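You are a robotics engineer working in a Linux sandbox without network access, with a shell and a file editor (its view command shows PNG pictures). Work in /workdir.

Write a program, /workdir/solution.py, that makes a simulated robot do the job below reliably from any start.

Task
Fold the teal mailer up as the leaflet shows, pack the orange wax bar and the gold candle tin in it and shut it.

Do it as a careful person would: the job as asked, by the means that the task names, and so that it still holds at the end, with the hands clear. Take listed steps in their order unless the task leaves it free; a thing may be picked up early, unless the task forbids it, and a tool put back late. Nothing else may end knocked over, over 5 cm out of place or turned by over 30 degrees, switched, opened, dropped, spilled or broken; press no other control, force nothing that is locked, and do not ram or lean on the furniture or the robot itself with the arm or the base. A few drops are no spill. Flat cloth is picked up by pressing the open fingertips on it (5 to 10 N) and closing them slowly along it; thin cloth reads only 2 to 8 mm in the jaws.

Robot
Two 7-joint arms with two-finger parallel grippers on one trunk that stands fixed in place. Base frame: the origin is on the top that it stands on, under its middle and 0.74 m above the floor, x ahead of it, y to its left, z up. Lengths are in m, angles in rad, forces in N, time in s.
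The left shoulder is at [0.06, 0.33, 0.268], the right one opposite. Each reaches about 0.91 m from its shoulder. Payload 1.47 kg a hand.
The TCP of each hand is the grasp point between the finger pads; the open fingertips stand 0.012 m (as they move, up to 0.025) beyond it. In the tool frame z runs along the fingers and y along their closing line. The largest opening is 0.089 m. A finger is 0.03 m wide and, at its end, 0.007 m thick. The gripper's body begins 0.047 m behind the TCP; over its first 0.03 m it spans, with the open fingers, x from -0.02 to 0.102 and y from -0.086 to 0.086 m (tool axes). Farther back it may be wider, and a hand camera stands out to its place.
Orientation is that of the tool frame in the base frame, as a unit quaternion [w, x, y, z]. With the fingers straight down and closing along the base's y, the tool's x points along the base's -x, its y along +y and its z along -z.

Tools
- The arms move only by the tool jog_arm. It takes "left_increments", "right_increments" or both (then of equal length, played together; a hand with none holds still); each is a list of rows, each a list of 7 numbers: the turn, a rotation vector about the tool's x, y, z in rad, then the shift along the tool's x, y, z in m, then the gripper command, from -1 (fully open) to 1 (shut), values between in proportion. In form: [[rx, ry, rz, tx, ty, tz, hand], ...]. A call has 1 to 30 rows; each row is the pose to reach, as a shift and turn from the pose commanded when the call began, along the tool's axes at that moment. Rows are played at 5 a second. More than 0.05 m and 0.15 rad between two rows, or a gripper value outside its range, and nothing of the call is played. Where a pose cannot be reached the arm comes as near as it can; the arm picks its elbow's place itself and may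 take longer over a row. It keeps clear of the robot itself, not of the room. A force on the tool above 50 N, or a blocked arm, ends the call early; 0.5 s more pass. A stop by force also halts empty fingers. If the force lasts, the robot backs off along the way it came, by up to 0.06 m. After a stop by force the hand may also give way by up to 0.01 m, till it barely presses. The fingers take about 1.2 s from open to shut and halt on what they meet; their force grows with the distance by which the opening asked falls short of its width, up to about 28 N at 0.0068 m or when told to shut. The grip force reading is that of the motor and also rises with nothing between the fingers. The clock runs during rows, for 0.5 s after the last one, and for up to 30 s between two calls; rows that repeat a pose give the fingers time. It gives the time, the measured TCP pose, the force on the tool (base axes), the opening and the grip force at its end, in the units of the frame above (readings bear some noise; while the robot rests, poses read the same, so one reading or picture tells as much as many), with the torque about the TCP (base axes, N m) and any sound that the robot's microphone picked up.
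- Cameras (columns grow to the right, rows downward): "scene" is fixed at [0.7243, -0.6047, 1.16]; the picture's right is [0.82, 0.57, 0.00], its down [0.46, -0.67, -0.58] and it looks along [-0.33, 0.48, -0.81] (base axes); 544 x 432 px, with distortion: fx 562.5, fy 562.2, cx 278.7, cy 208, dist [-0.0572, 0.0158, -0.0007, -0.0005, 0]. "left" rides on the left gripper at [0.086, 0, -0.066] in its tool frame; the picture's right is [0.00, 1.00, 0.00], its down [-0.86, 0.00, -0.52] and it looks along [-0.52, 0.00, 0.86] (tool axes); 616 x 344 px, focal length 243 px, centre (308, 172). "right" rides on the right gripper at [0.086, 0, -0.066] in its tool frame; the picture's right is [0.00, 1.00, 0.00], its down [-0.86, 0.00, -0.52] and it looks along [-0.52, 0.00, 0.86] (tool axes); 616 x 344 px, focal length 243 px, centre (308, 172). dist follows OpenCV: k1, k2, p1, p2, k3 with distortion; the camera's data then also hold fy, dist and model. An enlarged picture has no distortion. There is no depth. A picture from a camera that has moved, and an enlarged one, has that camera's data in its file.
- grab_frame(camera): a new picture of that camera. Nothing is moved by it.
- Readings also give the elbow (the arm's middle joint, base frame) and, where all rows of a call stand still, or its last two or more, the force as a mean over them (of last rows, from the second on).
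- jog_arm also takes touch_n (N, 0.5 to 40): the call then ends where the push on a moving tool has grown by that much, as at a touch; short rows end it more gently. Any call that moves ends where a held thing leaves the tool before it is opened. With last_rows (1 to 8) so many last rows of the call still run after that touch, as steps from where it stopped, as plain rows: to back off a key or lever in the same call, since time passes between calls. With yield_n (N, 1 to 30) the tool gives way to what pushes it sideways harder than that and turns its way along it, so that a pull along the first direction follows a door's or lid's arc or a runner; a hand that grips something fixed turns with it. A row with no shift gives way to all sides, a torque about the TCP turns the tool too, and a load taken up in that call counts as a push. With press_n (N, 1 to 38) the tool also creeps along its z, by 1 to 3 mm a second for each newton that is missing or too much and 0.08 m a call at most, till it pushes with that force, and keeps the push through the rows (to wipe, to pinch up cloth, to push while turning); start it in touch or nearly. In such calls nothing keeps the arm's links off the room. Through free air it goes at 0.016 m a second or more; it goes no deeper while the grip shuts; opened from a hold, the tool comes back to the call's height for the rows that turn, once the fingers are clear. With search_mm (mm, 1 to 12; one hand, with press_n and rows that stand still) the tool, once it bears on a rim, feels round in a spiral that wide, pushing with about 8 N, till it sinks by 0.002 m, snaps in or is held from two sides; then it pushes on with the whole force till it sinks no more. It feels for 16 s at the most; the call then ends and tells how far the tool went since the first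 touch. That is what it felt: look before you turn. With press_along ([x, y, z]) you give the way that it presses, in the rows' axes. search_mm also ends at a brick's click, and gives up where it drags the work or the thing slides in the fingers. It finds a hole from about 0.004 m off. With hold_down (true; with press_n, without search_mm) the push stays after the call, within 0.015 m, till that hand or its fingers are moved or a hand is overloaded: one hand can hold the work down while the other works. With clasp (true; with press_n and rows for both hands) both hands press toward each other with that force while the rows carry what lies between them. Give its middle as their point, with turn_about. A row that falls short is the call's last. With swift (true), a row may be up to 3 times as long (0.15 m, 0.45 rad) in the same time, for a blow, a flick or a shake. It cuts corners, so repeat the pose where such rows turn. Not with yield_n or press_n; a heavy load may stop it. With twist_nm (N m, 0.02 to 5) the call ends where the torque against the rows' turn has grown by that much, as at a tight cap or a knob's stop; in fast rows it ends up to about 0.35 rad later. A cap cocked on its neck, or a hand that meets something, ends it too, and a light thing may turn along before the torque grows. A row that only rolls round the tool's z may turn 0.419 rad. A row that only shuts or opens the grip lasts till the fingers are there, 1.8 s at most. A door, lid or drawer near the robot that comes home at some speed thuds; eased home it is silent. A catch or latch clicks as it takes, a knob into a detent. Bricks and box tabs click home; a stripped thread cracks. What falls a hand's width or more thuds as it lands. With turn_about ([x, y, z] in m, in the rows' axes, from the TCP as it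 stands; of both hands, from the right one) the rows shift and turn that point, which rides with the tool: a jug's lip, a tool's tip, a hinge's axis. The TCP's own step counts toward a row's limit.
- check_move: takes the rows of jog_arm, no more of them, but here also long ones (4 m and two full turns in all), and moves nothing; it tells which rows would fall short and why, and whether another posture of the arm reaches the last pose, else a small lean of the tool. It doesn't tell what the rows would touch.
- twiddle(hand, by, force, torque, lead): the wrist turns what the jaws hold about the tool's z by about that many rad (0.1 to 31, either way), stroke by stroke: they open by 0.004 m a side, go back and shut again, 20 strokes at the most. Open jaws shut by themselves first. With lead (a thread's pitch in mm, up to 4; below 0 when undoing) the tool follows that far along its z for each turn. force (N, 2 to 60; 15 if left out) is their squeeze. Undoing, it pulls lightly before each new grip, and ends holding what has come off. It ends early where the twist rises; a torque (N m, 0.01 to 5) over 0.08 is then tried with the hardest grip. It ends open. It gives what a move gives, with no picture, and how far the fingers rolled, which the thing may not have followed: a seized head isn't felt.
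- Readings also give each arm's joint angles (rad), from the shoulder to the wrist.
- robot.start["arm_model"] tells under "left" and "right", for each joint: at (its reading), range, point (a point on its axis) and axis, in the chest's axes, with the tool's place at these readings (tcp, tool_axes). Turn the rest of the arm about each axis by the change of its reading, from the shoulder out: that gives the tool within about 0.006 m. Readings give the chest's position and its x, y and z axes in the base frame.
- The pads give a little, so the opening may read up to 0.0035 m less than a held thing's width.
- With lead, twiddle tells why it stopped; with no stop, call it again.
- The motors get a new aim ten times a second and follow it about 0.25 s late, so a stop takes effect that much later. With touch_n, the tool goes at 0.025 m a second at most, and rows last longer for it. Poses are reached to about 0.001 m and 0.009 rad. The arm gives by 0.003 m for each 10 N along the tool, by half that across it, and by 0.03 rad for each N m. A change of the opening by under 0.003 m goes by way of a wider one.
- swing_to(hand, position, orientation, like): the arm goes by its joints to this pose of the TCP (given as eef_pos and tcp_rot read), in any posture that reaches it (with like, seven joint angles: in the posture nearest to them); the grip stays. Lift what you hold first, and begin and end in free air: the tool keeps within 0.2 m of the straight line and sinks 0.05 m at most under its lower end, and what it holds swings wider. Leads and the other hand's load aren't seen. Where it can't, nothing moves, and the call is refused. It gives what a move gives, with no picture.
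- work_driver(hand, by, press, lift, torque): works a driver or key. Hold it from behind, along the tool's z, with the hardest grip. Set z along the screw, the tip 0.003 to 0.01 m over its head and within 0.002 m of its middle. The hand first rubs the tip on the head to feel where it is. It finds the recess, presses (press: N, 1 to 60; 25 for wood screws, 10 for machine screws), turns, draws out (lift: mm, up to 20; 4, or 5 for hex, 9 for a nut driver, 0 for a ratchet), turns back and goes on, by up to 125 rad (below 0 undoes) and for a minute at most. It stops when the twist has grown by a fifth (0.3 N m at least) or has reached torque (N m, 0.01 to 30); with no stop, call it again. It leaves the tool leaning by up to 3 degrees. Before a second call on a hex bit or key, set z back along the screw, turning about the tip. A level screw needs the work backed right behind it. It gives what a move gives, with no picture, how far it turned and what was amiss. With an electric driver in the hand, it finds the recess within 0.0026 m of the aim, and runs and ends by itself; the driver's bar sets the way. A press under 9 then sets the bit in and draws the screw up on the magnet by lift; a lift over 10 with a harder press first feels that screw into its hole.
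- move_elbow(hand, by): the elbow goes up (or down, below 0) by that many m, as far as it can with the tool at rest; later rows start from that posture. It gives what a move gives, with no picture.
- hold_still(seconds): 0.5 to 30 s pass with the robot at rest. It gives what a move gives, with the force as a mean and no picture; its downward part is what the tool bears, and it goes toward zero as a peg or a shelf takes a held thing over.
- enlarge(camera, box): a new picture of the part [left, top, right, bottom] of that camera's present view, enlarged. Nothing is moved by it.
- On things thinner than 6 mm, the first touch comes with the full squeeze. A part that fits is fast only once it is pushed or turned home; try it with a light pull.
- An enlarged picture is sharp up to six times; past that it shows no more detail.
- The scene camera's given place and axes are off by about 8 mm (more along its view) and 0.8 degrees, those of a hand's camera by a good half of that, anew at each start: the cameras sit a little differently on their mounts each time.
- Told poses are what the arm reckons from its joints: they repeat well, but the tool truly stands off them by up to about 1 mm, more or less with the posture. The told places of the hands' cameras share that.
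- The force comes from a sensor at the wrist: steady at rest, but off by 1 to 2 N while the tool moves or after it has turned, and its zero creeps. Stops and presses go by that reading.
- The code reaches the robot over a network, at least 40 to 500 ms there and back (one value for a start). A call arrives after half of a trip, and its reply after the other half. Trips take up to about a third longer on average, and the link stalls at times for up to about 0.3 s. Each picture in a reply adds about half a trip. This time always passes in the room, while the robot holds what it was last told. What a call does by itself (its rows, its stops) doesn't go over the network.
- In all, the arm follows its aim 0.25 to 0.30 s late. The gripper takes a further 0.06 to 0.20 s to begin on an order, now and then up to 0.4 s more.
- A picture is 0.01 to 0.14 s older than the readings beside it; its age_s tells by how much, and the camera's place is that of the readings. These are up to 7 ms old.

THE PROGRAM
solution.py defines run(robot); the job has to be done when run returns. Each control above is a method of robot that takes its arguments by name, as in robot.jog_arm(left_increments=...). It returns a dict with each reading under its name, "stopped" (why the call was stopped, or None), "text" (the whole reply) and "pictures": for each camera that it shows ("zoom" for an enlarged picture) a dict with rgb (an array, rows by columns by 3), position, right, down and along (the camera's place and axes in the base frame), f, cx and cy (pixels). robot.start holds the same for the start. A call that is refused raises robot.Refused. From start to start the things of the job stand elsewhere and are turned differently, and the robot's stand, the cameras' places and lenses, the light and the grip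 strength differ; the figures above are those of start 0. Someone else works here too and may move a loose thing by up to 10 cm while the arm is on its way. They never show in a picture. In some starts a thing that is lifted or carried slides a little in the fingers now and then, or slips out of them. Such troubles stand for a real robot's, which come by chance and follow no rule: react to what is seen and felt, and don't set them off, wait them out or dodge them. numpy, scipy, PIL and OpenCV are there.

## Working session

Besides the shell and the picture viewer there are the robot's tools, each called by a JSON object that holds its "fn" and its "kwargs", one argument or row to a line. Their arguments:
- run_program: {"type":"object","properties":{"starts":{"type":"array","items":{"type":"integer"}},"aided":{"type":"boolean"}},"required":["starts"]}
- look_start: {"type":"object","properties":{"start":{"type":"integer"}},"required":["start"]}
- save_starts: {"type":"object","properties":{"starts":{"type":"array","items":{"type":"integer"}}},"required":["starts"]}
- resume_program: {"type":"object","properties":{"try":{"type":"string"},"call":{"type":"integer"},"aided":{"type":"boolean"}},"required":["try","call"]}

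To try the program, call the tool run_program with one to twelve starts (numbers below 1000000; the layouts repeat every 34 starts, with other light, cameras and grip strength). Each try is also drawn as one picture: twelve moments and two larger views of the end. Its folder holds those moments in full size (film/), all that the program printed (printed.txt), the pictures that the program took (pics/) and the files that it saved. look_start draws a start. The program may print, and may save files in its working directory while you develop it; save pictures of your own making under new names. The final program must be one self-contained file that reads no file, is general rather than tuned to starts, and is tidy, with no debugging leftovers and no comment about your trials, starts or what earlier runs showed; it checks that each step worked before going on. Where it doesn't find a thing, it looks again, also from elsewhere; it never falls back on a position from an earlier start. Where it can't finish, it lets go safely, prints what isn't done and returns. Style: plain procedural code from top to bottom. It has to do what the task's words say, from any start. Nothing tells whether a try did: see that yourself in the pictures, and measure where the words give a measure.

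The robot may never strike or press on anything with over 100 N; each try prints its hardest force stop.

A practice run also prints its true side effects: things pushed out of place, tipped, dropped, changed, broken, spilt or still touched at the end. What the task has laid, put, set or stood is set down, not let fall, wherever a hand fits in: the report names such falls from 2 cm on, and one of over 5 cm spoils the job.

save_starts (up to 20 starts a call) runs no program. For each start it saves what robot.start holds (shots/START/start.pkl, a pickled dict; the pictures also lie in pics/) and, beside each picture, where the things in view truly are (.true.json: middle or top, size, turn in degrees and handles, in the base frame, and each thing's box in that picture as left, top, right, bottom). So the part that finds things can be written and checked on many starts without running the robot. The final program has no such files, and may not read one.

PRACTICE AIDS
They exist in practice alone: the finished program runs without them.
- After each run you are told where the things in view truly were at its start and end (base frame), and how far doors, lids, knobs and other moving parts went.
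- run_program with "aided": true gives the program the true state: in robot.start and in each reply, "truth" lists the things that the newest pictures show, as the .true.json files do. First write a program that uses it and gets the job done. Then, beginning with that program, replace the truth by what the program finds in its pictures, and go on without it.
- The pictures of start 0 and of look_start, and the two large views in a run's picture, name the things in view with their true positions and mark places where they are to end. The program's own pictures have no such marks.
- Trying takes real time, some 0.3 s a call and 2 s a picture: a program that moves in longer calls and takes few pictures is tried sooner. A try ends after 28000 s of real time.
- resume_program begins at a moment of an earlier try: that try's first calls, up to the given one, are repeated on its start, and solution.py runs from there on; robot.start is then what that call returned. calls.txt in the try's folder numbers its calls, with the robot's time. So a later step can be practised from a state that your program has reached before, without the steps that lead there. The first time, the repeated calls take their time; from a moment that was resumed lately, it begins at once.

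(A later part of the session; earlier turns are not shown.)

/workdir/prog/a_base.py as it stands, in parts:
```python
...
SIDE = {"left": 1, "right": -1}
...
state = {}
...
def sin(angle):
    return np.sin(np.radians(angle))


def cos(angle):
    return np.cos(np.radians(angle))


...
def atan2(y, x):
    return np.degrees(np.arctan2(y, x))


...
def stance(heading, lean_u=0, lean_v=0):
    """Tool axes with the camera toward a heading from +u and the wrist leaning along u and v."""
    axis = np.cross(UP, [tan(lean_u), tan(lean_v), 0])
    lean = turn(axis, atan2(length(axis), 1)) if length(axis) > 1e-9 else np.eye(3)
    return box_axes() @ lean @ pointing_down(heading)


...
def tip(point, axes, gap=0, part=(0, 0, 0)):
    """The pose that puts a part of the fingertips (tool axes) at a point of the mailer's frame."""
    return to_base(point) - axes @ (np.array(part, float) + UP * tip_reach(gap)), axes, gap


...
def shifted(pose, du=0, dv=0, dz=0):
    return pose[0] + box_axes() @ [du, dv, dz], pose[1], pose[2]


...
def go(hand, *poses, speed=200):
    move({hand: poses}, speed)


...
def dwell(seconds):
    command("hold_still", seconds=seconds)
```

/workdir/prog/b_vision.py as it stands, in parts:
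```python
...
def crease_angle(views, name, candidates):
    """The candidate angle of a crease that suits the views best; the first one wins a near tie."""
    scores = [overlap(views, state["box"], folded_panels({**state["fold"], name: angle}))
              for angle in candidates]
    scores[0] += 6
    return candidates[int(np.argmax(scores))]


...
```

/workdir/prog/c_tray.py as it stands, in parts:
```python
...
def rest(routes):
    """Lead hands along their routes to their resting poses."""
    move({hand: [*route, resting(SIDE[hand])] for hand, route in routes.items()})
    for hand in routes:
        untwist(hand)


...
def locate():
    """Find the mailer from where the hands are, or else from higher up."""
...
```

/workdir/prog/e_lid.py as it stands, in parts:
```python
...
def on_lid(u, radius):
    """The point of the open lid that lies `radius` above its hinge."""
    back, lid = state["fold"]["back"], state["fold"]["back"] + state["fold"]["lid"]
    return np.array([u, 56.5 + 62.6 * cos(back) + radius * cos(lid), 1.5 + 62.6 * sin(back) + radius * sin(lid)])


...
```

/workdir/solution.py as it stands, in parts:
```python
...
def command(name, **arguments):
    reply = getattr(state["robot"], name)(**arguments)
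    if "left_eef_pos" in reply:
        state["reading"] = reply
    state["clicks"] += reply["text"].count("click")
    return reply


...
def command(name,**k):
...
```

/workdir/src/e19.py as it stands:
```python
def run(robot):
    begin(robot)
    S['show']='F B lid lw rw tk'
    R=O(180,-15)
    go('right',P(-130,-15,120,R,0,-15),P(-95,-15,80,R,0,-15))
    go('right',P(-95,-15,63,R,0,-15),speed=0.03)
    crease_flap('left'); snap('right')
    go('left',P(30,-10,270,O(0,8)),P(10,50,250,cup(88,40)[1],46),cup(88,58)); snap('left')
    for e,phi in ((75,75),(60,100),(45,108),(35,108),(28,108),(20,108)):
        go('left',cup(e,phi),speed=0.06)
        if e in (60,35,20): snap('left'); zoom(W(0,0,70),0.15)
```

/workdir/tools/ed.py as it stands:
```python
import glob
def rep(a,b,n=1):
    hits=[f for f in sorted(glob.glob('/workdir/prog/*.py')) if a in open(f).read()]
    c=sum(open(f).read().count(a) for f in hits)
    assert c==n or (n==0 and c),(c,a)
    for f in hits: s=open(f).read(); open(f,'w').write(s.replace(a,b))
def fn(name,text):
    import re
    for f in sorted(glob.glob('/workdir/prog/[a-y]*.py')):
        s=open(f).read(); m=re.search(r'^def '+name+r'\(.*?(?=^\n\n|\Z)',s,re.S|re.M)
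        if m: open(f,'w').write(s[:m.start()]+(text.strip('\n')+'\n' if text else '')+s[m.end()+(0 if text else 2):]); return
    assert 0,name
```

{"fn": "resume_program", "kwargs": {
  "try": "049_start1",
  "call": 247,
  "aided": true
}}

```text
start 1: the program ran to its end; ended at 568 s after 70 calls; force stops 0; side effects: none; picture: runs/053_start1/film.png
truly, at the start (base frame, m): teal mailer middle [0.181, -0.077, 0.002], turned 122.0 degrees; orange wax bar middle [0.212, 0.272, 0.009], turned -130.0 degrees; teal mailer inside top [0.178, -0.079, 0.003], turned 122.0 degrees; gold candle tin middle [0.284, 0.117, 0.01], turned -51.0 degrees; teal mailer left front ear middle [0.318, -0.132, 0.002], turned to -0.0 degrees (shut 90.0, open 0.0); teal mailer front wall middle [0.255, -0.03, 0.002], turned to 0.0 degrees (shut 90.0, open 0.0); teal mailer left outer wall middle [0.25, -0.187, 0.002], turned to 0.0 degrees (shut 90.0, open 0.0); teal mailer left wall top middle [0.269, -0.216, 0.002], turned to 0.0 degrees (shut 90.0, open 0.0); teal mailer left inner wall middle [0.287, -0.245, 0.002], turned to 0.0 degrees (shut 90.0, open 0.0); teal mailer left back ear middle [0.172, -0.224, 0.002], turned to 0.0 degrees (shut 90.0, open 0.0); teal mailer right front ear middle [0.19, 0.071, 0.002], turned to -0.0 degrees (shut 90.0, open 0.0); teal mailer back wall middle [0.106, -0.124, 0.002], turned to -0.0 degrees (shut 90.0, open 0.0); teal mailer right outer wall middle [0.112, 0.033, 0.002], turned to -0.0 degrees (shut 90.0, open 0.0); teal mailer right wall top middle [0.093, 0.063, 0.002], turned to 0.0 degrees (shut 90.0, open 0.0); teal mailer left lid wing middle [0.092, -0.263, 0.002], turned to 0.0 degrees (shut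 90.0, open 0.0)
truly, at the end (base frame, m): teal mailer middle [0.288, -0.05, 0.002], turned 104.0 degrees; orange wax bar middle [0.291, -0.089, 0.012], turned -165.0 degrees; teal mailer inside top [0.284, -0.051, 0.003], turned 104.0 degrees; gold candle tin middle [0.274, -0.021, 0.013], turned -103.0 degrees; teal mailer left lid wing middle [0.289, -0.14, 0.105], turned to 89.0 degrees (shut 90.0, open 0.0); teal mailer left wall top middle [0.31, -0.143, 0.065], turned to 82.1 degrees (shut 90.0, open 0.0); teal mailer left outer wall middle [0.311, -0.146, 0.033], turned to 89.6 degrees (shut 90.0, open 0.0); teal mailer left inner wall middle [0.309, -0.139, 0.034], turned to 97.2 degrees (shut 90.0, open 0.0); teal mailer tuck flap middle [0.297, -0.048, 0.168], turned to 58.2 degrees (shut 90.0, open 0.0); teal mailer right wall top middle [0.265, 0.042, 0.065], turned to 80.3 degrees (shut 90.0, open 0.0); teal mailer right lid wing middle [0.248, 0.03, 0.105], turned to 88.6 degrees (shut 90.0, open 0.0); teal mailer left back ear middle [0.276, -0.151, 0.034], turned to 89.6 degrees (shut 90.0, open 0.0); teal mailer right outer wall middle [0.264, 0.046, 0.033], turned to 89.6 degrees (shut 90.0, open 0.0); teal mailer right inner wall middle [0.266, 0.039, 0.035], turned to 99.0 degrees (shut 90.0, open 0.0); teal mailer front wall middle [0.343, -0.037, 0.033], turned to 89.8 degrees (shut 90.0, open 0.0); teal mailer lid middle [0.248, -0.06, 0.114], turned to 30.9 degrees (shut 90.0, open 0.0)
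truly, parts that move: teal mailer left front ear turns from 90 (shut) to 0 (open) degrees: -0 at the start, -0 to -0 on the way, -0 at the end; teal mailer front wall turns from 90 (shut) to 0 (open) degrees: 0 at the start, 0 to 89.9 on the way, 89.8 at the end; teal mailer left outer wall turns from 90 (shut) to 0 (open) degrees: 0 at the start, 0 to 89.7 on the way, 89.6 at the end; teal mailer left wall top turns from 90 (shut) to 0 (open) degrees: 0 at the start, 0 to 82.1 on the way, 82.1 at the end; teal mailer left inner wall turns from 90 (shut) to 0 (open) degrees: 0 at the start, 0 to 97.2 on the way, 97.2 at the end; teal mailer left back ear turns from 90 (shut) to 0 (open) degrees: 0 at the start, 0 to 90 on the way, 89.6 at the end; teal mailer right front ear turns from 90 (shut) to 0 (open) degrees: -0 at the start, -0 to 89.5 on the way, 89.5 at the end; teal mailer back wall turns from 90 (shut) to 0 (open) degrees: -0 at the start, -0 to 84.1 on the way, 83.3 at the end
```

```bash
cd /workdir && tools/s l . 190 | grep -v '|  $' | grep -A40 'hold_flap'
```

```text
266 475s hold_flap R g2.9 | tk=2 
267 477s fold_wing L | bar(328 -74 12 180 0) 
268 481s fold_wing L | w+=152 
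270 490s fold_wing L g70.0 | w+=89 
272   fit 0.89 (337.6 -38.5 89.2) d(-1 -0 -0) err(-0.4 -0.5 -0.8) back=82 lid=7
   check w+ 89 (0 -74 -141)
278   fit 0.88 (338.0 -36.6 89.2) d(0 2 0) err(0.0 1.4 -0.8) back=84 lid=4 o-=88
282 508s fold_wing R | w-=152 bar(330 -75 12 179 0) tin(330 -8 13 -118 0) 
284 518s fold_wing R | w-=89 
286   fit 0.86 (338.9 -38.2 88.4) d(1 -2 -1) err(-0.1 0.8 -0.6) back=85 lid=3
   check w- 89 (0 -51 -77)
291 530s fold_wings_a L g3.2 Fr(0 5 25) | tk=101 M(341 -38 2 88 1) tin(332 -7 15 -119 1) 
293 536s fold_wings_a L g3.2 Fr(0 4 24) | tk=63 
294 538s fold_wings_a L Fr(1 4 24) | tk=58 
295 541s fold_wings_a L Fr(1 4 23) | bar(332 -74 12 179 0) 
298   fit 0.86 (340.6 -37.2 88.5) d(2 1 0) err(-0.4 0.8 -0.5) back=85 lid=3
   check flap 57 (0 -62 -349)
== 7 shut_lid call 298 edge 401.0 F=90 B=84 fe+=90 be-=90 be+=90 o-=90 t-=82 i-=97 o+=90 t+=80 i+=99 lid=2 w-=89 w+=89 tk=58 M(341 -38 2 89 0) bar(332 -74 12 179 0) tin(332 -7 14 -119 0)
299 545s shut_lid L Fr(2 3 23) | lid=-0 tk=70 
300 546s shut_lid L e(-1 -1 7) g48.8 Fl(2 0 11) Fr(2 3 23) | lid=16 tk=61 
301 548s shut_lid L e(-0 -2 2) g49.1 Fr(1 3 24) | lid=25 tk=88 
302 550s shut_lid L e(-1 -1 3) g49.1 Fr(2 3 23) | lid=34 tk=97 
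303 551s shut_lid L e(-1 -2 4) g49.1 Fr(1 3 23) | lid=42 
304 552s shut_lid L e(-1 -6 7) g50.0 | lid=47 tk=92 !!['STOP stopped in row 2 (left hand): the held thing left the tool; the comman']
305 554s shut_lid L g48.8 | lid=57 M(316 -42 2 97 0) bar(313 -80 12 -172 0) tin(303 -12 13 -110 0) 
306 555s shut_lid L g47.2 | lid=55 tk=96 M(309 -44 2 99 0) bar(308 -82 11 -171 0) tin(297 -14 13 -108 0) 
307 556s shut_lid L | lid=57 M(299 -47 1 101 0) bar(300 -86 11 -168 0) tin(286 -18 13 -105 0) 
308 557s shut_lid L e(-0 2 -1) | lid=54 tk=87 M(294 -49 2 103 0) bar(297 -88 12 -166 0) tin(280 -20 13 -104 0) 
309 558s shut_lid L | tk=80 M(288 -50 2 104 0) bar(292 -89 12 -165 0) tin(274 -22 13 -103 0) 
311 565s shut_lid L e(-1 3 -1) R e(1 -4 11) | lid=31 tk=58 
314   fit 0.17 (338.0 -38.0 99.8) d(-3 -1 11) err(50.0 12.0 -4.2) back=87 lid=89
314   fit 0.76 (287.5 -48.9 103.2) d(7 -7 -1) err(-0.5 1.1 -0.8) back=86 lid=91 o+=91
   check lid 30 (0 -34 -8 451)
FAILED RuntimeError('the lid stands open')
```

```bash
cd /workdir && cat tools/mkx tools/m.py; cat > src/snapgo.py <<'P'
_play2=play
def play(paths,**o):
    s=_play2(paths,**o); command('grab_frame',camera='right'); return s
P
tools/mk 8 053_start1 7; cat src/snapgo.py >> solution.py
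```

```text
#!/bin/bash
# mkx file [run stage]: dev build whose stage list is patched by an experiment file
cd /workdir; f=$1; shift
tools/mk 9 "$@"; cat $f >> solution.py; python -m py_compile solution.py
import sys,glob,cv2,numpy as np,os
# m.py run cols scale pattern...
run=sorted(glob.glob(f'/workdir/runs/{sys.argv[1]}*'))[-1] if sys.argv[1]!='l' else sorted(glob.glob('/workdir/runs/*'),key=os.path.getmtime)[-1]
cols=int(sys.argv[2]); sc=float(sys.argv[3]); F=[]
for p in sys.argv[4:]: F+=sorted(glob.glob(f'{run}/{p}*.png' if '/' in p else f'{run}/pics/{p}*.png'))
I=[]
for f in F:
    im=cv2.imread(f); im=cv2.resize(im,None,fx=sc,fy=sc,interpolation=cv2.INTER_AREA if sc<1 else cv2.INTER_CUBIC); cv2.putText(im,os.path.basename(f)[:-4],(3,14),0,0.5,(0,255,255),1); I.append(im)
h=max(i.shape[0] for i in I); w=max(i.shape[1] for i in I); rows=(len(I)+cols-1)//cols
O=np.zeros((rows*h,cols*w,3),np.uint8)
for k,i in enumerate(I): O[k//cols*h:k//cols*h+i.shape[0],k%cols*w:k%cols*w+i.shape[1]]=i
cv2.imwrite('/workdir/view/a.png',O); print(run,len(I),O.shape)resume at call 298
```

{"fn": "resume_program", "kwargs": {
  "try": "053_start1",
  "call": 298,
  "aided": true
}}

```text
start 1: the program ran to its end; ended at 574 s after 33 calls; force stops 0; side effects: none; picture: runs/054_start1/film.png
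truly, at the start (base frame, m): teal mailer middle [0.181, -0.077, 0.002], turned 122.0 degrees; orange wax bar middle [0.212, 0.272, 0.009], turned -130.0 degrees; teal mailer inside top [0.178, -0.079, 0.003], turned 122.0 degrees; gold candle tin middle [0.284, 0.117, 0.01], turned -51.0 degrees; teal mailer left front ear middle [0.318, -0.132, 0.002], turned to -0.0 degrees (shut 90.0, open 0.0); teal mailer front wall middle [0.255, -0.03, 0.002], turned to 0.0 degrees (shut 90.0, open 0.0); teal mailer left outer wall middle [0.25, -0.187, 0.002], turned to 0.0 degrees (shut 90.0, open 0.0); teal mailer left wall top middle [0.269, -0.216, 0.002], turned to 0.0 degrees (shut 90.0, open 0.0); teal mailer left inner wall middle [0.287, -0.245, 0.002], turned to 0.0 degrees (shut 90.0, open 0.0); teal mailer left back ear middle [0.172, -0.224, 0.002], turned to 0.0 degrees (shut 90.0, open 0.0); teal mailer right front ear middle [0.19, 0.071, 0.002], turned to -0.0 degrees (shut 90.0, open 0.0); teal mailer back wall middle [0.106, -0.124, 0.002], turned to -0.0 degrees (shut 90.0, open 0.0); teal mailer right outer wall middle [0.112, 0.033, 0.002], turned to -0.0 degrees (shut 90.0, open 0.0); teal mailer right wall top middle [0.093, 0.063, 0.002], turned to 0.0 degrees (shut 90.0, open 0.0); teal mailer left lid wing middle [0.092, -0.263, 0.002], turned to 0.0 degrees (shut 90.0, open 0.0)
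truly, at the end (base frame, m): teal mailer middle [0.294, -0.044, 0.002], turned 101.0 degrees; orange wax bar middle [0.294, -0.084, 0.012], turned -168.0 degrees; teal mailer inside top [0.29, -0.045, 0.003], turned 101.0 degrees; gold candle tin middle [0.279, -0.015, 0.013], turned -106.0 degrees; teal mailer left lid wing middle [0.285, -0.135, 0.11], turned to 89.0 degrees (shut 90.0, open 0.0); teal mailer left wall top middle [0.312, -0.138, 0.065], turned to 82.1 degrees (shut 90.0, open 0.0); teal mailer left outer wall middle [0.312, -0.141, 0.033], turned to 89.6 degrees (shut 90.0, open 0.0); teal mailer right wall top middle [0.276, 0.049, 0.065], turned to 80.3 degrees (shut 90.0, open 0.0); teal mailer left inner wall middle [0.311, -0.134, 0.034], turned to 97.2 degrees (shut 90.0, open 0.0); teal mailer right lid wing middle [0.253, 0.037, 0.11], turned to 88.6 degrees (shut 90.0, open 0.0); teal mailer tuck flap middle [0.29, -0.045, 0.176], turned to 57.4 degrees (shut 90.0, open 0.0); teal mailer left back ear middle [0.277, -0.144, 0.034], turned to 89.7 degrees (shut 90.0, open 0.0); teal mailer right outer wall middle [0.275, 0.052, 0.033], turned to 89.6 degrees (shut 90.0, open 0.0); teal mailer right inner wall middle [0.277, 0.045, 0.035], turned to 99.0 degrees (shut 90.0, open 0.0); teal mailer front wall middle [0.35, -0.034, 0.033], turned to 89.8 degrees (shut 90.0, open 0.0); teal mailer lid middle [0.247, -0.053, 0.117], turned to 23.7 degrees (shut 90.0, open 0.0)
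truly, parts that move: teal mailer left front ear turns from 90 (shut) to 0 (open) degrees: -0 at the start, -0 to -0 on the way, -0 at the end; teal mailer front wall turns from 90 (shut) to 0 (open) degrees: 0 at the start, 0 to 89.9 on the way, 89.8 at the end; teal mailer left outer wall turns from 90 (shut) to 0 (open) degrees: 0 at the start, 0 to 89.7 on the way, 89.6 at the end; teal mailer left wall top turns from 90 (shut) to 0 (open) degrees: 0 at the start, 0 to 82.1 on the way, 82.1 at the end; teal mailer left inner wall turns from 90 (shut) to 0 (open) degrees: 0 at the start, 0 to 97.2 on the way, 97.2 at the end; teal mailer left back ear turns from 90 (shut) to 0 (open) degrees: 0 at the start, 0 to 89.9 on the way, 89.7 at the end; teal mailer right front ear turns from 90 (shut) to 0 (open) degrees: -0 at the start, -0 to -0 on the way, -0 at the end; teal mailer back wall turns from 90 (shut) to 0 (open) degrees: -0 at the start, -0 to 84.1 on the way, 83.3 at the end
```

```bash
cd /workdir && tools/s l . 150 | grep -v '|  $' | head -12; python - <<'P'
import glob,cv2,numpy as np
F=sorted(glob.glob('/workdir/runs/054*/pics/*right.png'))[:8]
I=[cv2.flip(cv2.imread(f),-1) for f in F]
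I=[np.clip(255*(i/255.)**0.6,0,255).astype(np.uint8) for i in I]
cv2.imwrite('/workdir/view/a.png',np.vstack([np.hstack(I[k:k+2]) for k in range(0,8,2)]))
P
```

```text
04:35:56
#### 054_start1
== 7 shut_lid call 298 edge 401.0 F=90 B=84 be-=90 o-=90 t-=82 i-=97 t+=80 i+=99 lid=2 w-=89 w+=89 tk=58 M(341 -38 2 89 0) bar(332 -74 12 179 0) tin(3
299 544s shut_lid L Fr(1 3 24) | be+=90 lid=1 tk=64 
301 546s shut_lid L e(-1 -2 7) g48.4 Fl(1 0 10) Fr(2 3 23) | lid=16 tk=62 
303 549s shut_lid L e(-1 -2 3) g49.1 Fr(1 3 23) | lid=24 tk=88 
305 550s shut_lid L e(-1 9 27) g49.1 | tk=87 !!['STOP stopped in row 1 (left hand): the held thing left the tool; the comman']
307 552s shut_lid L g49.1 | lid=34 tk=101 
309 554s shut_lid L g48.8 | o+=90 lid=44 tk=95 M(333 -38 2 91 0) bar(326 -75 12 -179 0) tin(323 -7 13 -116 0) 
311 555s shut_lid L g48.8 | lid=50 tk=97 
313 556s shut_lid L g47.2 | lid=55 M(315 -40 1 96 0) bar(311 -78 11 -173 0) tin(303 -10 13 -112 0) 
315 558s shut_lid L e(0 2 -3) | lid=25 tk=59 M(294 -44 2 101 0) bar(294 -84 12 -168 0) tin(279 -15 13 -106 0) 
```

View /workdir/view/a.png

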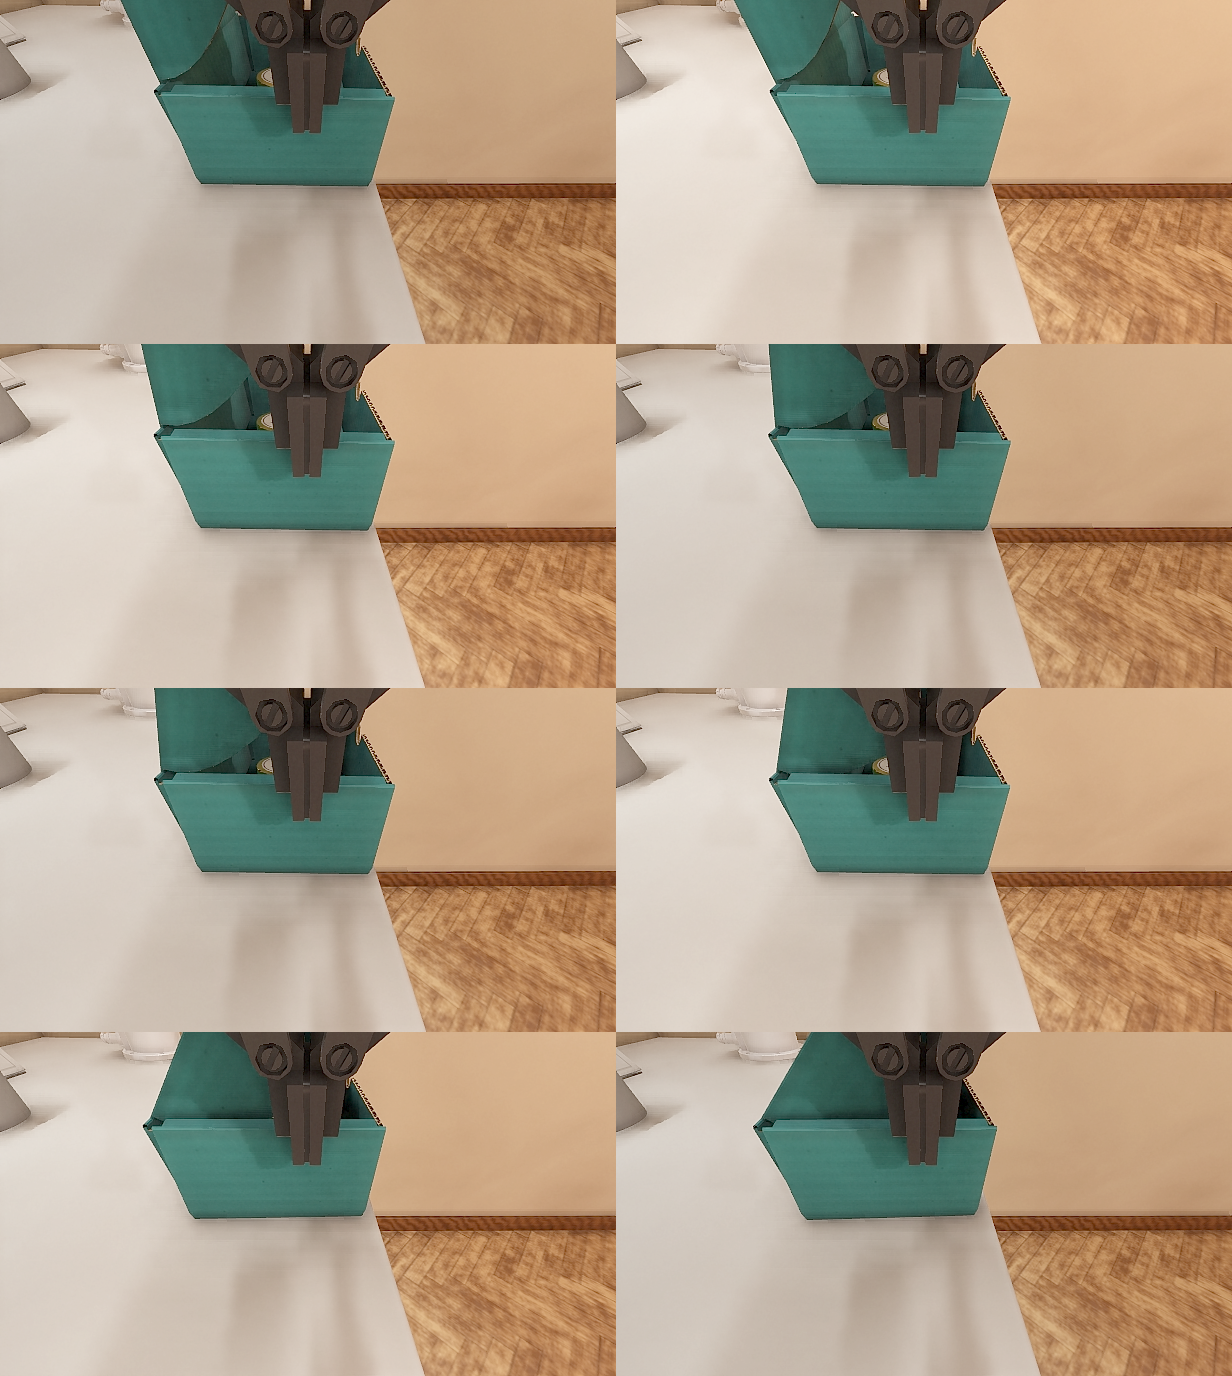

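```bash
cd /workdir && python - <<'P'
import json,numpy as np
from scipy.spatial.transform import Rotation as R
np.set_printoptions(precision=0,suppress=True)
for run,rng in (('039_start5',range(157,172)),('053_start1',range(299,307))):
    c=None
    for l in open(f'runs/{run}/log.jsonl'):
        d=json.loads(l); r=d['r']; T={t['name'].replace('teal mailer ',''):t for t in r.get('truth') or []}
        if d['n'] not in rng or d['name']!='jog_arm': continue
        if c is None: c=np.array(T['teal mailer']['centre'])*1000
        w,x,y,z=r['left_tcp_rot']; M=R.from_quat([x,y,z,w]).as_matrix(); p=np.array(r['left_eef_pos'])*1000-c+[0,0,2]
        f=lambda q:np.array([q[1],-q[0],q[2]])
        g=lambda k:T[k]['now'] if k in T else None
        print(d['n'],'front',f(p+M@[0,23,23]),'back',f(p+M@[0,-23,23]),'axis',f(-M[:,2])*100,round(r['left_finger_gap']*1000,1),r['left_gripper_force'],g('back wall'),g('lid'),g('tuck flap'),r['left_force'],r['left_torque'])
P
sed -n 8,12p src/e19.py; ls runs/039_start5/pics | grep png | tr '\n' ' '; python tools/m.py 054 3 0.8 film/01 film/02 film/03 film/04 film/05 film/06
```

```text
158 front [ 11.  27. 196.] back [ 10.  72. 186.] axis [14. 21. 97.] 45.5 0.2 85.3 5.9 62.2 [-0.8, -0.3, -0.7] [0.0, -0.17, -0.03]
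160 front [ 11.  -5. 173.] back [ 11.  41. 170.] axis [14.  7. 99.] 45.5 0.0 89.0 14.1 80.1 [-1.1, -1.1, 1.1] [0.05, -0.18, -0.05]
161 front [ 11. -24. 136.] back [ 11.  22. 141.] axis [ 14. -10.  99.] 46.9 2.0 91.2 23.2 108.1 [-2.5, 0.4, 5.2] [0.12, -0.14, -0.02]
165 front [ 10. -34. 112.] back [ 11.  11. 122.] axis [ 14. -23.  96.] 46.9 3.7 91.2 37.2 115.2 [0.2, -1.1, 3.8] [0.01, -0.14, -0.09]
166 front [ 10. -39.  97.] back [ 11.   4. 112.] axis [ 14. -31.  94.] 47.5 3.7 91.2 46.8 115.6 [0.4, -1.5, 4.6] [0.09, 0.01, -0.06]
169 front [ 11. -43.  87.] back [ 12.   0. 103.] axis [ 14. -35.  93.] 47.5 3.7 91.2 54.5 114.7 [1.2, 0.0, 4.8] [0.14, 0.07, -0.08]
170 front [ 11. -45.  74.] back [12. -2. 91.] axis [ 14. -35.  93.] 47.5 3.8 91.2 66.6 110.6 [2.1, -0.6, 4.5] [0.1, 0.05, -0.07]
299 front [ 11.  23. 197.] back [ 12.  68. 188.] axis [14. 21. 97.] 46.1 0.7 84.0 -0.1 69.9 [0.6, -0.3, 0.7] [0.0, -0.09, -0.01]
300 front [ 10.  -9. 179.] back [ 11.  37. 176.] axis [14.  6. 99.] 48.8 6.5 84.0 15.7 61.0 [-0.2, 1.7, 10.6] [0.21, 0.28, -0.02]
301 front [ 10. -27. 137.] back [ 11.  18. 142.] axis [ 14. -11.  98.] 49.1 3.0 83.3 25.0 87.5 [0.4, 0.2, 4.0] [0.07, 0.02, 0.06]
302 front [  9. -36. 113.] back [ 11.   9. 124.] axis [ 13. -24.  96.] 49.1 2.0 83.3 34.5 97.0 [1.0, -1.2, 4.1] [0.07, 0.07, -0.01]
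303 front [  9. -42.  99.] back [ 11.   1. 113.] axis [ 13. -31.  94.] 49.1 0.5 83.3 42.0 97.9 [1.8, -2.4, 5.1] [0.1, 0.03, 0.0]
304 front [  9. -50.  92.] back [ 11.  -7. 108.] axis [ 12. -35.  93.] 50.0 0.8 None 47.4 91.6 [1.9, 0.3, 3.5] [0.02, 0.05, -0.02]
305 front [ 10. -48.  72.] back [12. -5. 88.] axis [ 12. -36.  93.] 48.8 0.0 None 57.2 90.7 [1.2, 0.9, 1.9] [-0.07, 0.02, 0.01]
306 front [  9. -58.  83.] back [ 10. -13.  89.] axis [ 13. -14.  98.] 47.2 0.1 None 55.3 96.1 [1.5, 0.3, 1.7] [0.01, 0.06, -0.01]
    go('left',P(30,-10,270,O(0,8)),P(10,50,250,cup(88,40)[1],46),cup(88,58)); snap('left')
    for e,phi in ((75,75),(60,100),(45,108),(35,108),(28,108),(20,108)):
        go('left',cup(e,phi),speed=0.06)
        if e in (60,35,20): snap('left'); zoom(W(0,0,70),0.15)
209_right.png 211_left.png 214_left.png 215_scene.png 216_zoom.png 219_left.png 220_zoom.png 223_left.png 224_zoom.png /workdir/runs/054_start1 6 (640, 1536, 3)
```

```bash
cd /workdir && python - <<'P'
import sys; sys.path.insert(0,'tools')
from ed import *
fn('shut_lid','''
def shut_lid():
    """Cup lid and flap between the open fingers, lead the flap in behind the front wall, press home."""
    def cupping(slope, tuck):
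        droop = tuck - slope
        point = (10, 61.5 - 110.4 * cos(slope) - 34 * cos(droop) - 1.5 * sin(droop),
                 64 + 110.4 * sin(slope) - 34 * sin(droop) + 1.5 * cos(droop))
        return tip(point, stance(0, 8, min(15, slope - 44)), 46, (0, 23, 0))

    def pressing(slope, radius, lean):
        return tip((10, 57 - radius * cos(slope), 67.5 + radius * sin(slope)), stance(0, 8, lean), 46, (0, -23, 0))

    first = cupping(atan2(110, 61.5 - on_lid(0, 110.4)[1]), 58)
    go("left", shifted(first, dz=50), first)
    for slope, tuck in ((80, 90), (70, 102), (59, 108), (45, 108), (34, 108), (23, 106)):
        go("left", cupping(slope, tuck), speed=50)
    for p in (pressing(19, 75, -8), pressing(10, 82, 5), pressing(0, 85, 5), pressing(-3, 85, 5)):
        go("left", p, speed=40)
    dwell(4)
    rest({hand: [shifted(state[hand], dz=50)] for hand in SIDE})
    state["holder"] = None
    state["fold"].update(dict.fromkeys(("back", "lid", "flap", ("wing", 1), ("wing", -1)), 90))
    if crease_angle(locate(), "lid", (90, 80, 60, 30)) != 90:
        raise RuntimeError("the lid stands open")
''')
P
tools/mk 8 053_start1 7
```

```text
resume at call 298
```

{"fn": "resume_program", "kwargs": {
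  "try": "053_start1",
  "call": 298,
  "aided": true
}}

```text
start 1: the program ran to its end; ended at 565 s after 15 calls; force stops 0; side effects: none; picture: runs/055_start1/film.png
truly, at the start (base frame, m): teal mailer middle [0.181, -0.077, 0.002], turned 122.0 degrees; orange wax bar middle [0.212, 0.272, 0.009], turned -130.0 degrees; teal mailer inside top [0.178, -0.079, 0.003], turned 122.0 degrees; gold candle tin middle [0.284, 0.117, 0.01], turned -51.0 degrees; teal mailer left front ear middle [0.318, -0.132, 0.002], turned to -0.0 degrees (shut 90.0, open 0.0); teal mailer front wall middle [0.255, -0.03, 0.002], turned to 0.0 degrees (shut 90.0, open 0.0); teal mailer left outer wall middle [0.25, -0.187, 0.002], turned to 0.0 degrees (shut 90.0, open 0.0); teal mailer left wall top middle [0.269, -0.216, 0.002], turned to 0.0 degrees (shut 90.0, open 0.0); teal mailer left inner wall middle [0.287, -0.245, 0.002], turned to 0.0 degrees (shut 90.0, open 0.0); teal mailer left back ear middle [0.172, -0.224, 0.002], turned to 0.0 degrees (shut 90.0, open 0.0); teal mailer right front ear middle [0.19, 0.071, 0.002], turned to -0.0 degrees (shut 90.0, open 0.0); teal mailer back wall middle [0.106, -0.124, 0.002], turned to -0.0 degrees (shut 90.0, open 0.0); teal mailer right outer wall middle [0.112, 0.033, 0.002], turned to -0.0 degrees (shut 90.0, open 0.0); teal mailer right wall top middle [0.093, 0.063, 0.002], turned to 0.0 degrees (shut 90.0, open 0.0); teal mailer left lid wing middle [0.092, -0.263, 0.002], turned to 0.0 degrees (shut 90.0, open 0.0)
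truly, at the end (base frame, m): teal mailer right wall top middle [0.353, 0.058, 0.065], turned to 80.2 degrees (shut 90.0, open 0.0); teal mailer left wall top middle [0.341, -0.133, 0.065], turned to 82.1 degrees (shut 90.0, open 0.0); teal mailer right outer wall middle [0.353, 0.061, 0.033], turned to 89.6 degrees (shut 90.0, open 0.0); teal mailer right inner wall middle [0.352, 0.054, 0.035], turned to 99.0 degrees (shut 90.0, open 0.0); teal mailer left outer wall middle [0.341, -0.136, 0.033], turned to 89.6 degrees (shut 90.0, open 0.0); teal mailer left lid wing middle [0.34, -0.125, 0.039], turned to 89.1 degrees (shut 90.0, open 0.0); teal mailer left inner wall middle [0.341, -0.129, 0.034], turned to 97.2 degrees (shut 90.0, open 0.0); teal mailer lid middle [0.346, -0.037, 0.062], turned to 91.7 degrees (shut 90.0, open 0.0); teal mailer front wall middle [0.403, -0.041, 0.033], turned to 89.6 degrees (shut 90.0, open 0.0); teal mailer back wall middle [0.291, -0.034, 0.033], turned to 90.7 degrees (shut 90.0, open 0.0); thumb nut middle [0.293, -0.515, 0.008], turned -90.0 degrees; vent pipe middle [0.208, -0.522, 0.039], turned -90.0 degrees; pipe rack middle [0.208, -0.55, 0.01], turned 90.0 degrees
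truly, parts that move: teal mailer left front ear turns from 90 (shut) to 0 (open) degrees: -0 at the start, -0 to -0 on the way, -0 at the end; teal mailer front wall turns from 90 (shut) to 0 (open) degrees: 0 at the start, 0 to 89.8 on the way, 89.6 at the end; teal mailer left outer wall turns from 90 (shut) to 0 (open) degrees: 0 at the start, 0 to 89.9 on the way, 89.6 at the end; teal mailer left wall top turns from 90 (shut) to 0 (open) degrees: 0 at the start, 0 to 82.1 on the way, 82.1 at the end; teal mailer left inner wall turns from 90 (shut) to 0 (open) degrees: 0 at the start, 0 to 97.2 on the way, 97.2 at the end; teal mailer left back ear turns from 90 (shut) to 0 (open) degrees: 0 at the start, 0 to 89.6 on the way, 89.5 at the end; teal mailer right front ear turns from 90 (shut) to 0 (open) degrees: -0 at the start, -0 to -0 on the way, -0 at the end; teal mailer back wall turns from 90 (shut) to 0 (open) degrees: -0 at the start, -0 to 90.7 on the way, 90.7 at the end
```

```bash
cd /workdir && tools/s l . 190 | grep -v '|  $'
```

```text
04:38:24
#### 055_start1
== 7 shut_lid call 298 edge 401.0 F=90 B=84 be-=90 o-=90 t-=82 i-=97 t+=80 i+=99 lid=2 w-=89 w+=89 tk=58 M(341 -38 2 89 0) bar(332 -74 12 179 0) tin(332 -7 14 -119 0)
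299 544s shut_lid L Fr(2 3 24) | be+=90 tk=60 
300 546s shut_lid L Fr(2 3 23) | B=86 lid=15 tk=88 
301 548s shut_lid L Fr(2 3 23) | B=88 lid=21 tk=101 
302 549s shut_lid L e(-0 -1 3) Fr(2 3 23) | lid=32 tk=106 
303 550s shut_lid L Fr(2 3 23) | lid=46 tk=108 
304 552s shut_lid L e(-1 -1 2) g47.2 Fr(2 3 23) | lid=57 
305 553s shut_lid L g48.1 Fr(1 3 23) | o+=90 lid=69 
306 554s shut_lid L | tk=103 !!['STOP stopped in row 2 (left hand): the held thing left the tool; the comman']
307 555s shut_lid L | lid=78 tk=99 M(347 -38 2 87 0) bar(336 -73 12 177 0) tin(338 -6 13 -121 0) 
308 556s shut_lid L | lid=89 tk=91 
309 557s shut_lid L | lid=92 tk=88 
313   fit 0.96 (345.7 -36.6 86.1) d(5 1 -2) err(-1.3 1.4 -0.9) back=92 lid=91 flap=87
   check lid 90 (0 -73 -226 -657)
== END call 313 F=90 B=88 be-=90 be+=90 o-=90 t-=82 i-=97 o+=90 t+=80 i+=99 lid=92 w-=89 w+=89 tk=88 M(347 -38 2 87 0) bar(336 -73 12 177 0) tin(339 -6 13 -121 0)
```

```bash
cd /workdir && wc -l prog/* && cat tools/mk && cat prog/a_base.py
```

```text
  261 prog/a_base.py
  285 prog/b_vision.py
  369 prog/c_tray.py
  133 prog/d_pack.py
  136 prog/e_lid.py
   71 prog/z_dev.py
 1255 total
#!/bin/bash
# mk final | mk [last] [run stage]
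cd /workdir
cat prog/[a-y]_*.py > solution.py
if [ "$1" != final ]; then
python - "$@" >> solution.py <<'P'
import sys,glob,pickle
a=sys.argv[1:]; R=None
if len(a)>1:
    R=open(glob.glob(f'runs/{a[1]}*/stage{a[2]}.pkl')[0],'rb').read(); print('resume at call',pickle.loads(R)[1],file=sys.stderr)
print('_LAST=',a[0] if a else 'len(STEPS)'); print('_RESUME=',R)
P
cat prog/z_dev.py >> solution.py
fi
python -m py_compile solution.py
"""Fold the teal mailer, pack the wax bar and the candle tin in it, and shut it.

Lengths are in mm and angles in degrees. A pose is (TCP position, tool axes, finger gap).
The mailer's frame has its origin under the middle of its floor: u runs along the front
wall toward the robot's left, v toward the lid, z up. A side is +1 (+u) or -1 (-u).
Flat card cannot be lifted off the table, so panels are lifted where they overhang its edge.
"""
import itertools
import re

import cv2
import numpy as np
from scipy import ndimage
from scipy.spatial.transform import Rotation

HAND = {1: "left", -1: "right"}
SIDE = {"left": 1, "right": -1}
UP = np.array([0.0, 0.0, 1.0])
WORK_Y = -135

state = {}


# ---------------------------------------------------------------- geometry

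def sin(angle):
    return np.sin(np.radians(angle))


def cos(angle):
    return np.cos(np.radians(angle))


def tan(angle):
    return np.tan(np.radians(angle))


def atan2(y, x):
    return np.degrees(np.arctan2(y, x))


def length(vector):
    return float(np.linalg.norm(vector))


def unit(vector):
    return np.array(vector, float) / length(vector)


def rotation(vector):
    return cv2.Rodrigues(np.array(vector, float))[0]


def rotation_vector(matrix):
    return Rotation.from_matrix(matrix).as_rotvec()


def turn(axis, angle):
    return rotation(unit(axis) * np.radians(angle))


def box_axes():
    return turn(UP, state["box"][2])


def to_base(point):
    return box_axes() @ np.array(point, float) + [state["box"][0], state["box"][1], 0]


def to_box(point):
    return box_axes().T @ (point - np.array([state["box"][0], state["box"][1], 0]))


def pointing_down(heading, lean=0):
    """Tool axes with the camera toward a heading of the base frame, leaning that way."""
    return turn(UP, heading) @ turn([0, 1, 0], lean) @ np.diag([1.0, -1.0, -1.0])


def stance(heading, lean_u=0, lean_v=0):
    """Tool axes with the camera toward a heading from +u and the wrist leaning along u and v."""
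    axis = np.cross(UP, [tan(lean_u), tan(lean_v), 0])
    lean = turn(axis, atan2(length(axis), 1)) if length(axis) > 1e-9 else np.eye(3)
    return box_axes() @ lean @ pointing_down(heading)


def outward(side, lean_out=0, lean_v=0, forward=0):
    """A stance with the camera toward the given side, turned to the front by `forward`."""
    return stance(-90 + side * (90 - forward), side * lean_out, lean_v)


def tip_reach(gap):
    """How far the fingertips stand beyond the TCP at this gap."""
    return np.sqrt(55 ** 2 - (gap / 2 - 9) ** 2) - 30


def tip(point, axes, gap=0, part=(0, 0, 0)):
    """The pose that puts a part of the fingertips (tool axes) at a point of the mailer's frame."""
    return to_base(point) - axes @ (np.array(part, float) + UP * tip_reach(gap)), axes, gap


def tip_against(point, normal, axes):
    """The pose in which the nearest corner of the shut fingertips touches a face at a point."""
    facing = np.clip(axes.T @ box_axes() @ np.array(normal, float) / 0.25, -1, 1)
    return tip(point, axes, 0, facing * [-15, -7, 0])


def shifted(pose, du=0, dv=0, dz=0):
    return pose[0] + box_axes() @ [du, dv, dz], pose[1], pose[2]


def with_gap(pose, gap):
    return pose[0], pose[1], gap


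def pitched(pose, v, z, angle):
    """The pose turned forward about the line along u through (v, z)."""
    pivot, matrix = to_base((0, v, z)), turn(box_axes()[:, 0], angle)
    return pivot + matrix @ (pose[0] - pivot), matrix @ pose[1], pose[2]


# ---------------------------------------------------------------- arm model

def arm_links(hand, joints):
    """Joint points, joint axes, TCP and tool axes for these joint readings."""
    model = state["model"][hand]
    matrix, shift, points, axes = np.eye(3), state["chest"], [], []
    for zero, point, axis, joint in zip(model["at"], model["point"], model["axis"], joints):
        point, axis = np.array(point) * 1000, np.array(axis)
        points.append(matrix @ point + shift)
        axes.append(matrix @ axis)
        step = rotation(axis * (joint - zero))
        shift, matrix = shift + matrix @ (point - step @ point), matrix @ step
    tcp = matrix @ model["tcp"] * 1000 + shift
    return np.array(points), np.array(axes), tcp, matrix @ np.array(model["tool_axes"]).T


def arm_balls(hand, joints):
    """Balls (middle, radius) that stand for the elbow, the forearm and the gripper."""
    points, axes, tcp, tool = arm_links(hand, joints)
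    bend = points[4] + axes[4] * ((points[3] - points[4]) @ axes[4])
    elbow = [(points[2], 60)] + [(point + axes[3] * k, 60) for point in (points[3], bend) for k in (-85, 85)]
    forearm = [(bend + (points[4] - bend) * k, 55) for k in (0.25, 0.5, 0.75, 1)]
    gripper = [(tcp + tool @ ball[:3], ball[3]) for ball in (
        (0, 0, -90, 50), (0, 0, -160, 50), (0, 0, -205, 50), (0, 0, -250, 50), (93, 0, -78, 33),
        (0, 70, -50, 18), (0, -70, -50, 18), (-40, 0, -100, 25))]
    return elbow, forearm, gripper


def solve_joints(hand, joints, pose, steps, elbow_free=True):
    """Move the model's joints toward a pose; also gives the distance that is left."""
    for _ in range(steps):
        points, axes, tcp, tool = arm_links(hand, joints)
        error = np.r_[pose[0] - tcp, 300 * rotation_vector(pose[1] @ tool.T)]
        slope = np.vstack([np.cross(axes, tcp - points).T, 300 * axes.T])
        slope[:, 2] *= elbow_free
        change = slope.T @ np.linalg.solve(slope @ slope.T + 30 * np.eye(6), error)
        joints = joints + change * 0.6 / max(0.6, np.abs(change).max())
    return joints, length(error)


def plain_posture(hand, pose, twist=0.62):
    """Joints that reach a pose with the elbow up; a left elbow that leans back is turned off the room's wall."""
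    wrist = pose[0] - 250 * pose[1][:, 2] - state["shoulder"][hand]
    guess = np.array([-SIDE[hand] * np.arctan2(wrist[1], wrist[0]), 0.2, 0, 2.2, 0, 0.8, 0])
    joints = solve_joints(hand, guess, pose, 20, elbow_free=False)[0]
    twist *= np.clip(-joints[1] / 0.3, 0, 1) * (hand == "left")
    return solve_joints(hand, joints + [-twist, 0, twist, 0, 0, 0, 0], pose, 8, elbow_free=False)[0]


# ---------------------------------------------------------------- motion

def command(name, **arguments):
    reply = getattr(state["robot"], name)(**arguments)
    if "left_eef_pos" in reply:
        state["reading"] = reply
    state["clicks"] += reply["text"].count("click")
    return reply


def gap_of(hand):
    return state["reading"][hand + "_finger_gap"] * 1000


def force_on(hand):
    """The force on the tool, in the mailer's axes."""
    return box_axes().T @ state["reading"][hand + "_force"]


def measured(hand):
    w, x, y, z = state["reading"][hand + "_tcp_rot"]
    position = np.array(state["reading"][hand + "_eef_pos"]) * 1000
    return position, Rotation.from_quat([x, y, z, w]).as_matrix(), gap_of(hand)


def rows_between(start, end, speed, count=None):
    spin = rotation_vector(start[1].T @ end[1])
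    count = count or int(5 * max(length(end[0] - start[0]) / speed, length(spin) / 0.65)) + 1
    return [(start[0] + (end[0] - start[0]) * k / count, start[1] @ rotation(spin * k / count), end[2])
            for k in range(1, count + 1)]


def play(paths, **options):
    """Play up to 30 rows of poses for one hand or both; gives the number of rows that were played."""
    for hand, path in paths.items():
        origin, axes, _ = state[hand]
        options[hand + "_increments"] = [
            np.r_[rotation_vector(axes.T @ tool), axes.T @ (position - origin) / 1000,
                  np.clip(1 - gap / 44.5, -1, 1)].tolist() for position, tool, gap in path]
    reply = command("jog_arm", **options)
    why = reply["stopped"] or " ".join(reply[key] for key in reply if "out of reach" in key)
    played = int((re.findall(r"row (\d+)", why) or [len(path)])[0])
    for hand, path in paths.items():
        state[hand] = with_gap(measured(hand), path[played - 1][2]) if why else path[-1]
    if "its limit" in why or "blocked" in why or any(
            length(state[hand][0] - path[played - 1][0]) > 45 and "short by" in why for hand, path in paths.items()):
        raise RuntimeError("a move ended early: " + why)
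    return played


def move(routes, speed=200):
    """Lead the hands through their lists of poses at the same time."""
    while all(routes.values()):
        paths = {hand: [row for start, end in zip([state[hand]] + list(poses), poses)
                        for row in rows_between(start, end, speed)] for hand, poses in routes.items()}
        count = max(len(path) for path in paths.values())
        paths = {hand: path + path[-1:] * (count - len(path)) for hand, path in paths.items()}
        played = play({hand: path[:30] for hand, path in paths.items()})
        routes = {hand: path[played:] for hand, path in paths.items()}


def go(hand, *poses, speed=200):
    move({hand: poses}, speed)


def set_gap(hand, gap):
    go(hand, with_gap(state[hand], gap))


def swing(hand, pose, twist=0.62):
    """Reach a pose by the joints, which also straightens the arm's posture."""
    x, y, z, w = Rotation.from_matrix(pose[1]).as_quat().tolist()
    like = plain_posture(hand, pose, twist).tolist()
    try:
        arrived = not command("swing_to", hand=hand, position=(pose[0] / 1000).tolist(),
                              orientation=[w, x, y, z], like=like)["stopped"]
    except state["robot"].Refused:
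        arrived = False
    state[hand] = with_gap(pose if arrived else measured(hand), state[hand][2])
    if not arrived or state[hand][2] != pose[2]:
        go(hand, pose)


def untwist(hand):
    if abs(state["reading"][hand + "_joint angles"][2] - plain_posture(hand, state[hand])[2]) > 0.12:
        swing(hand, state[hand])


def dwell(seconds):
    command("hold_still", seconds=seconds)
```

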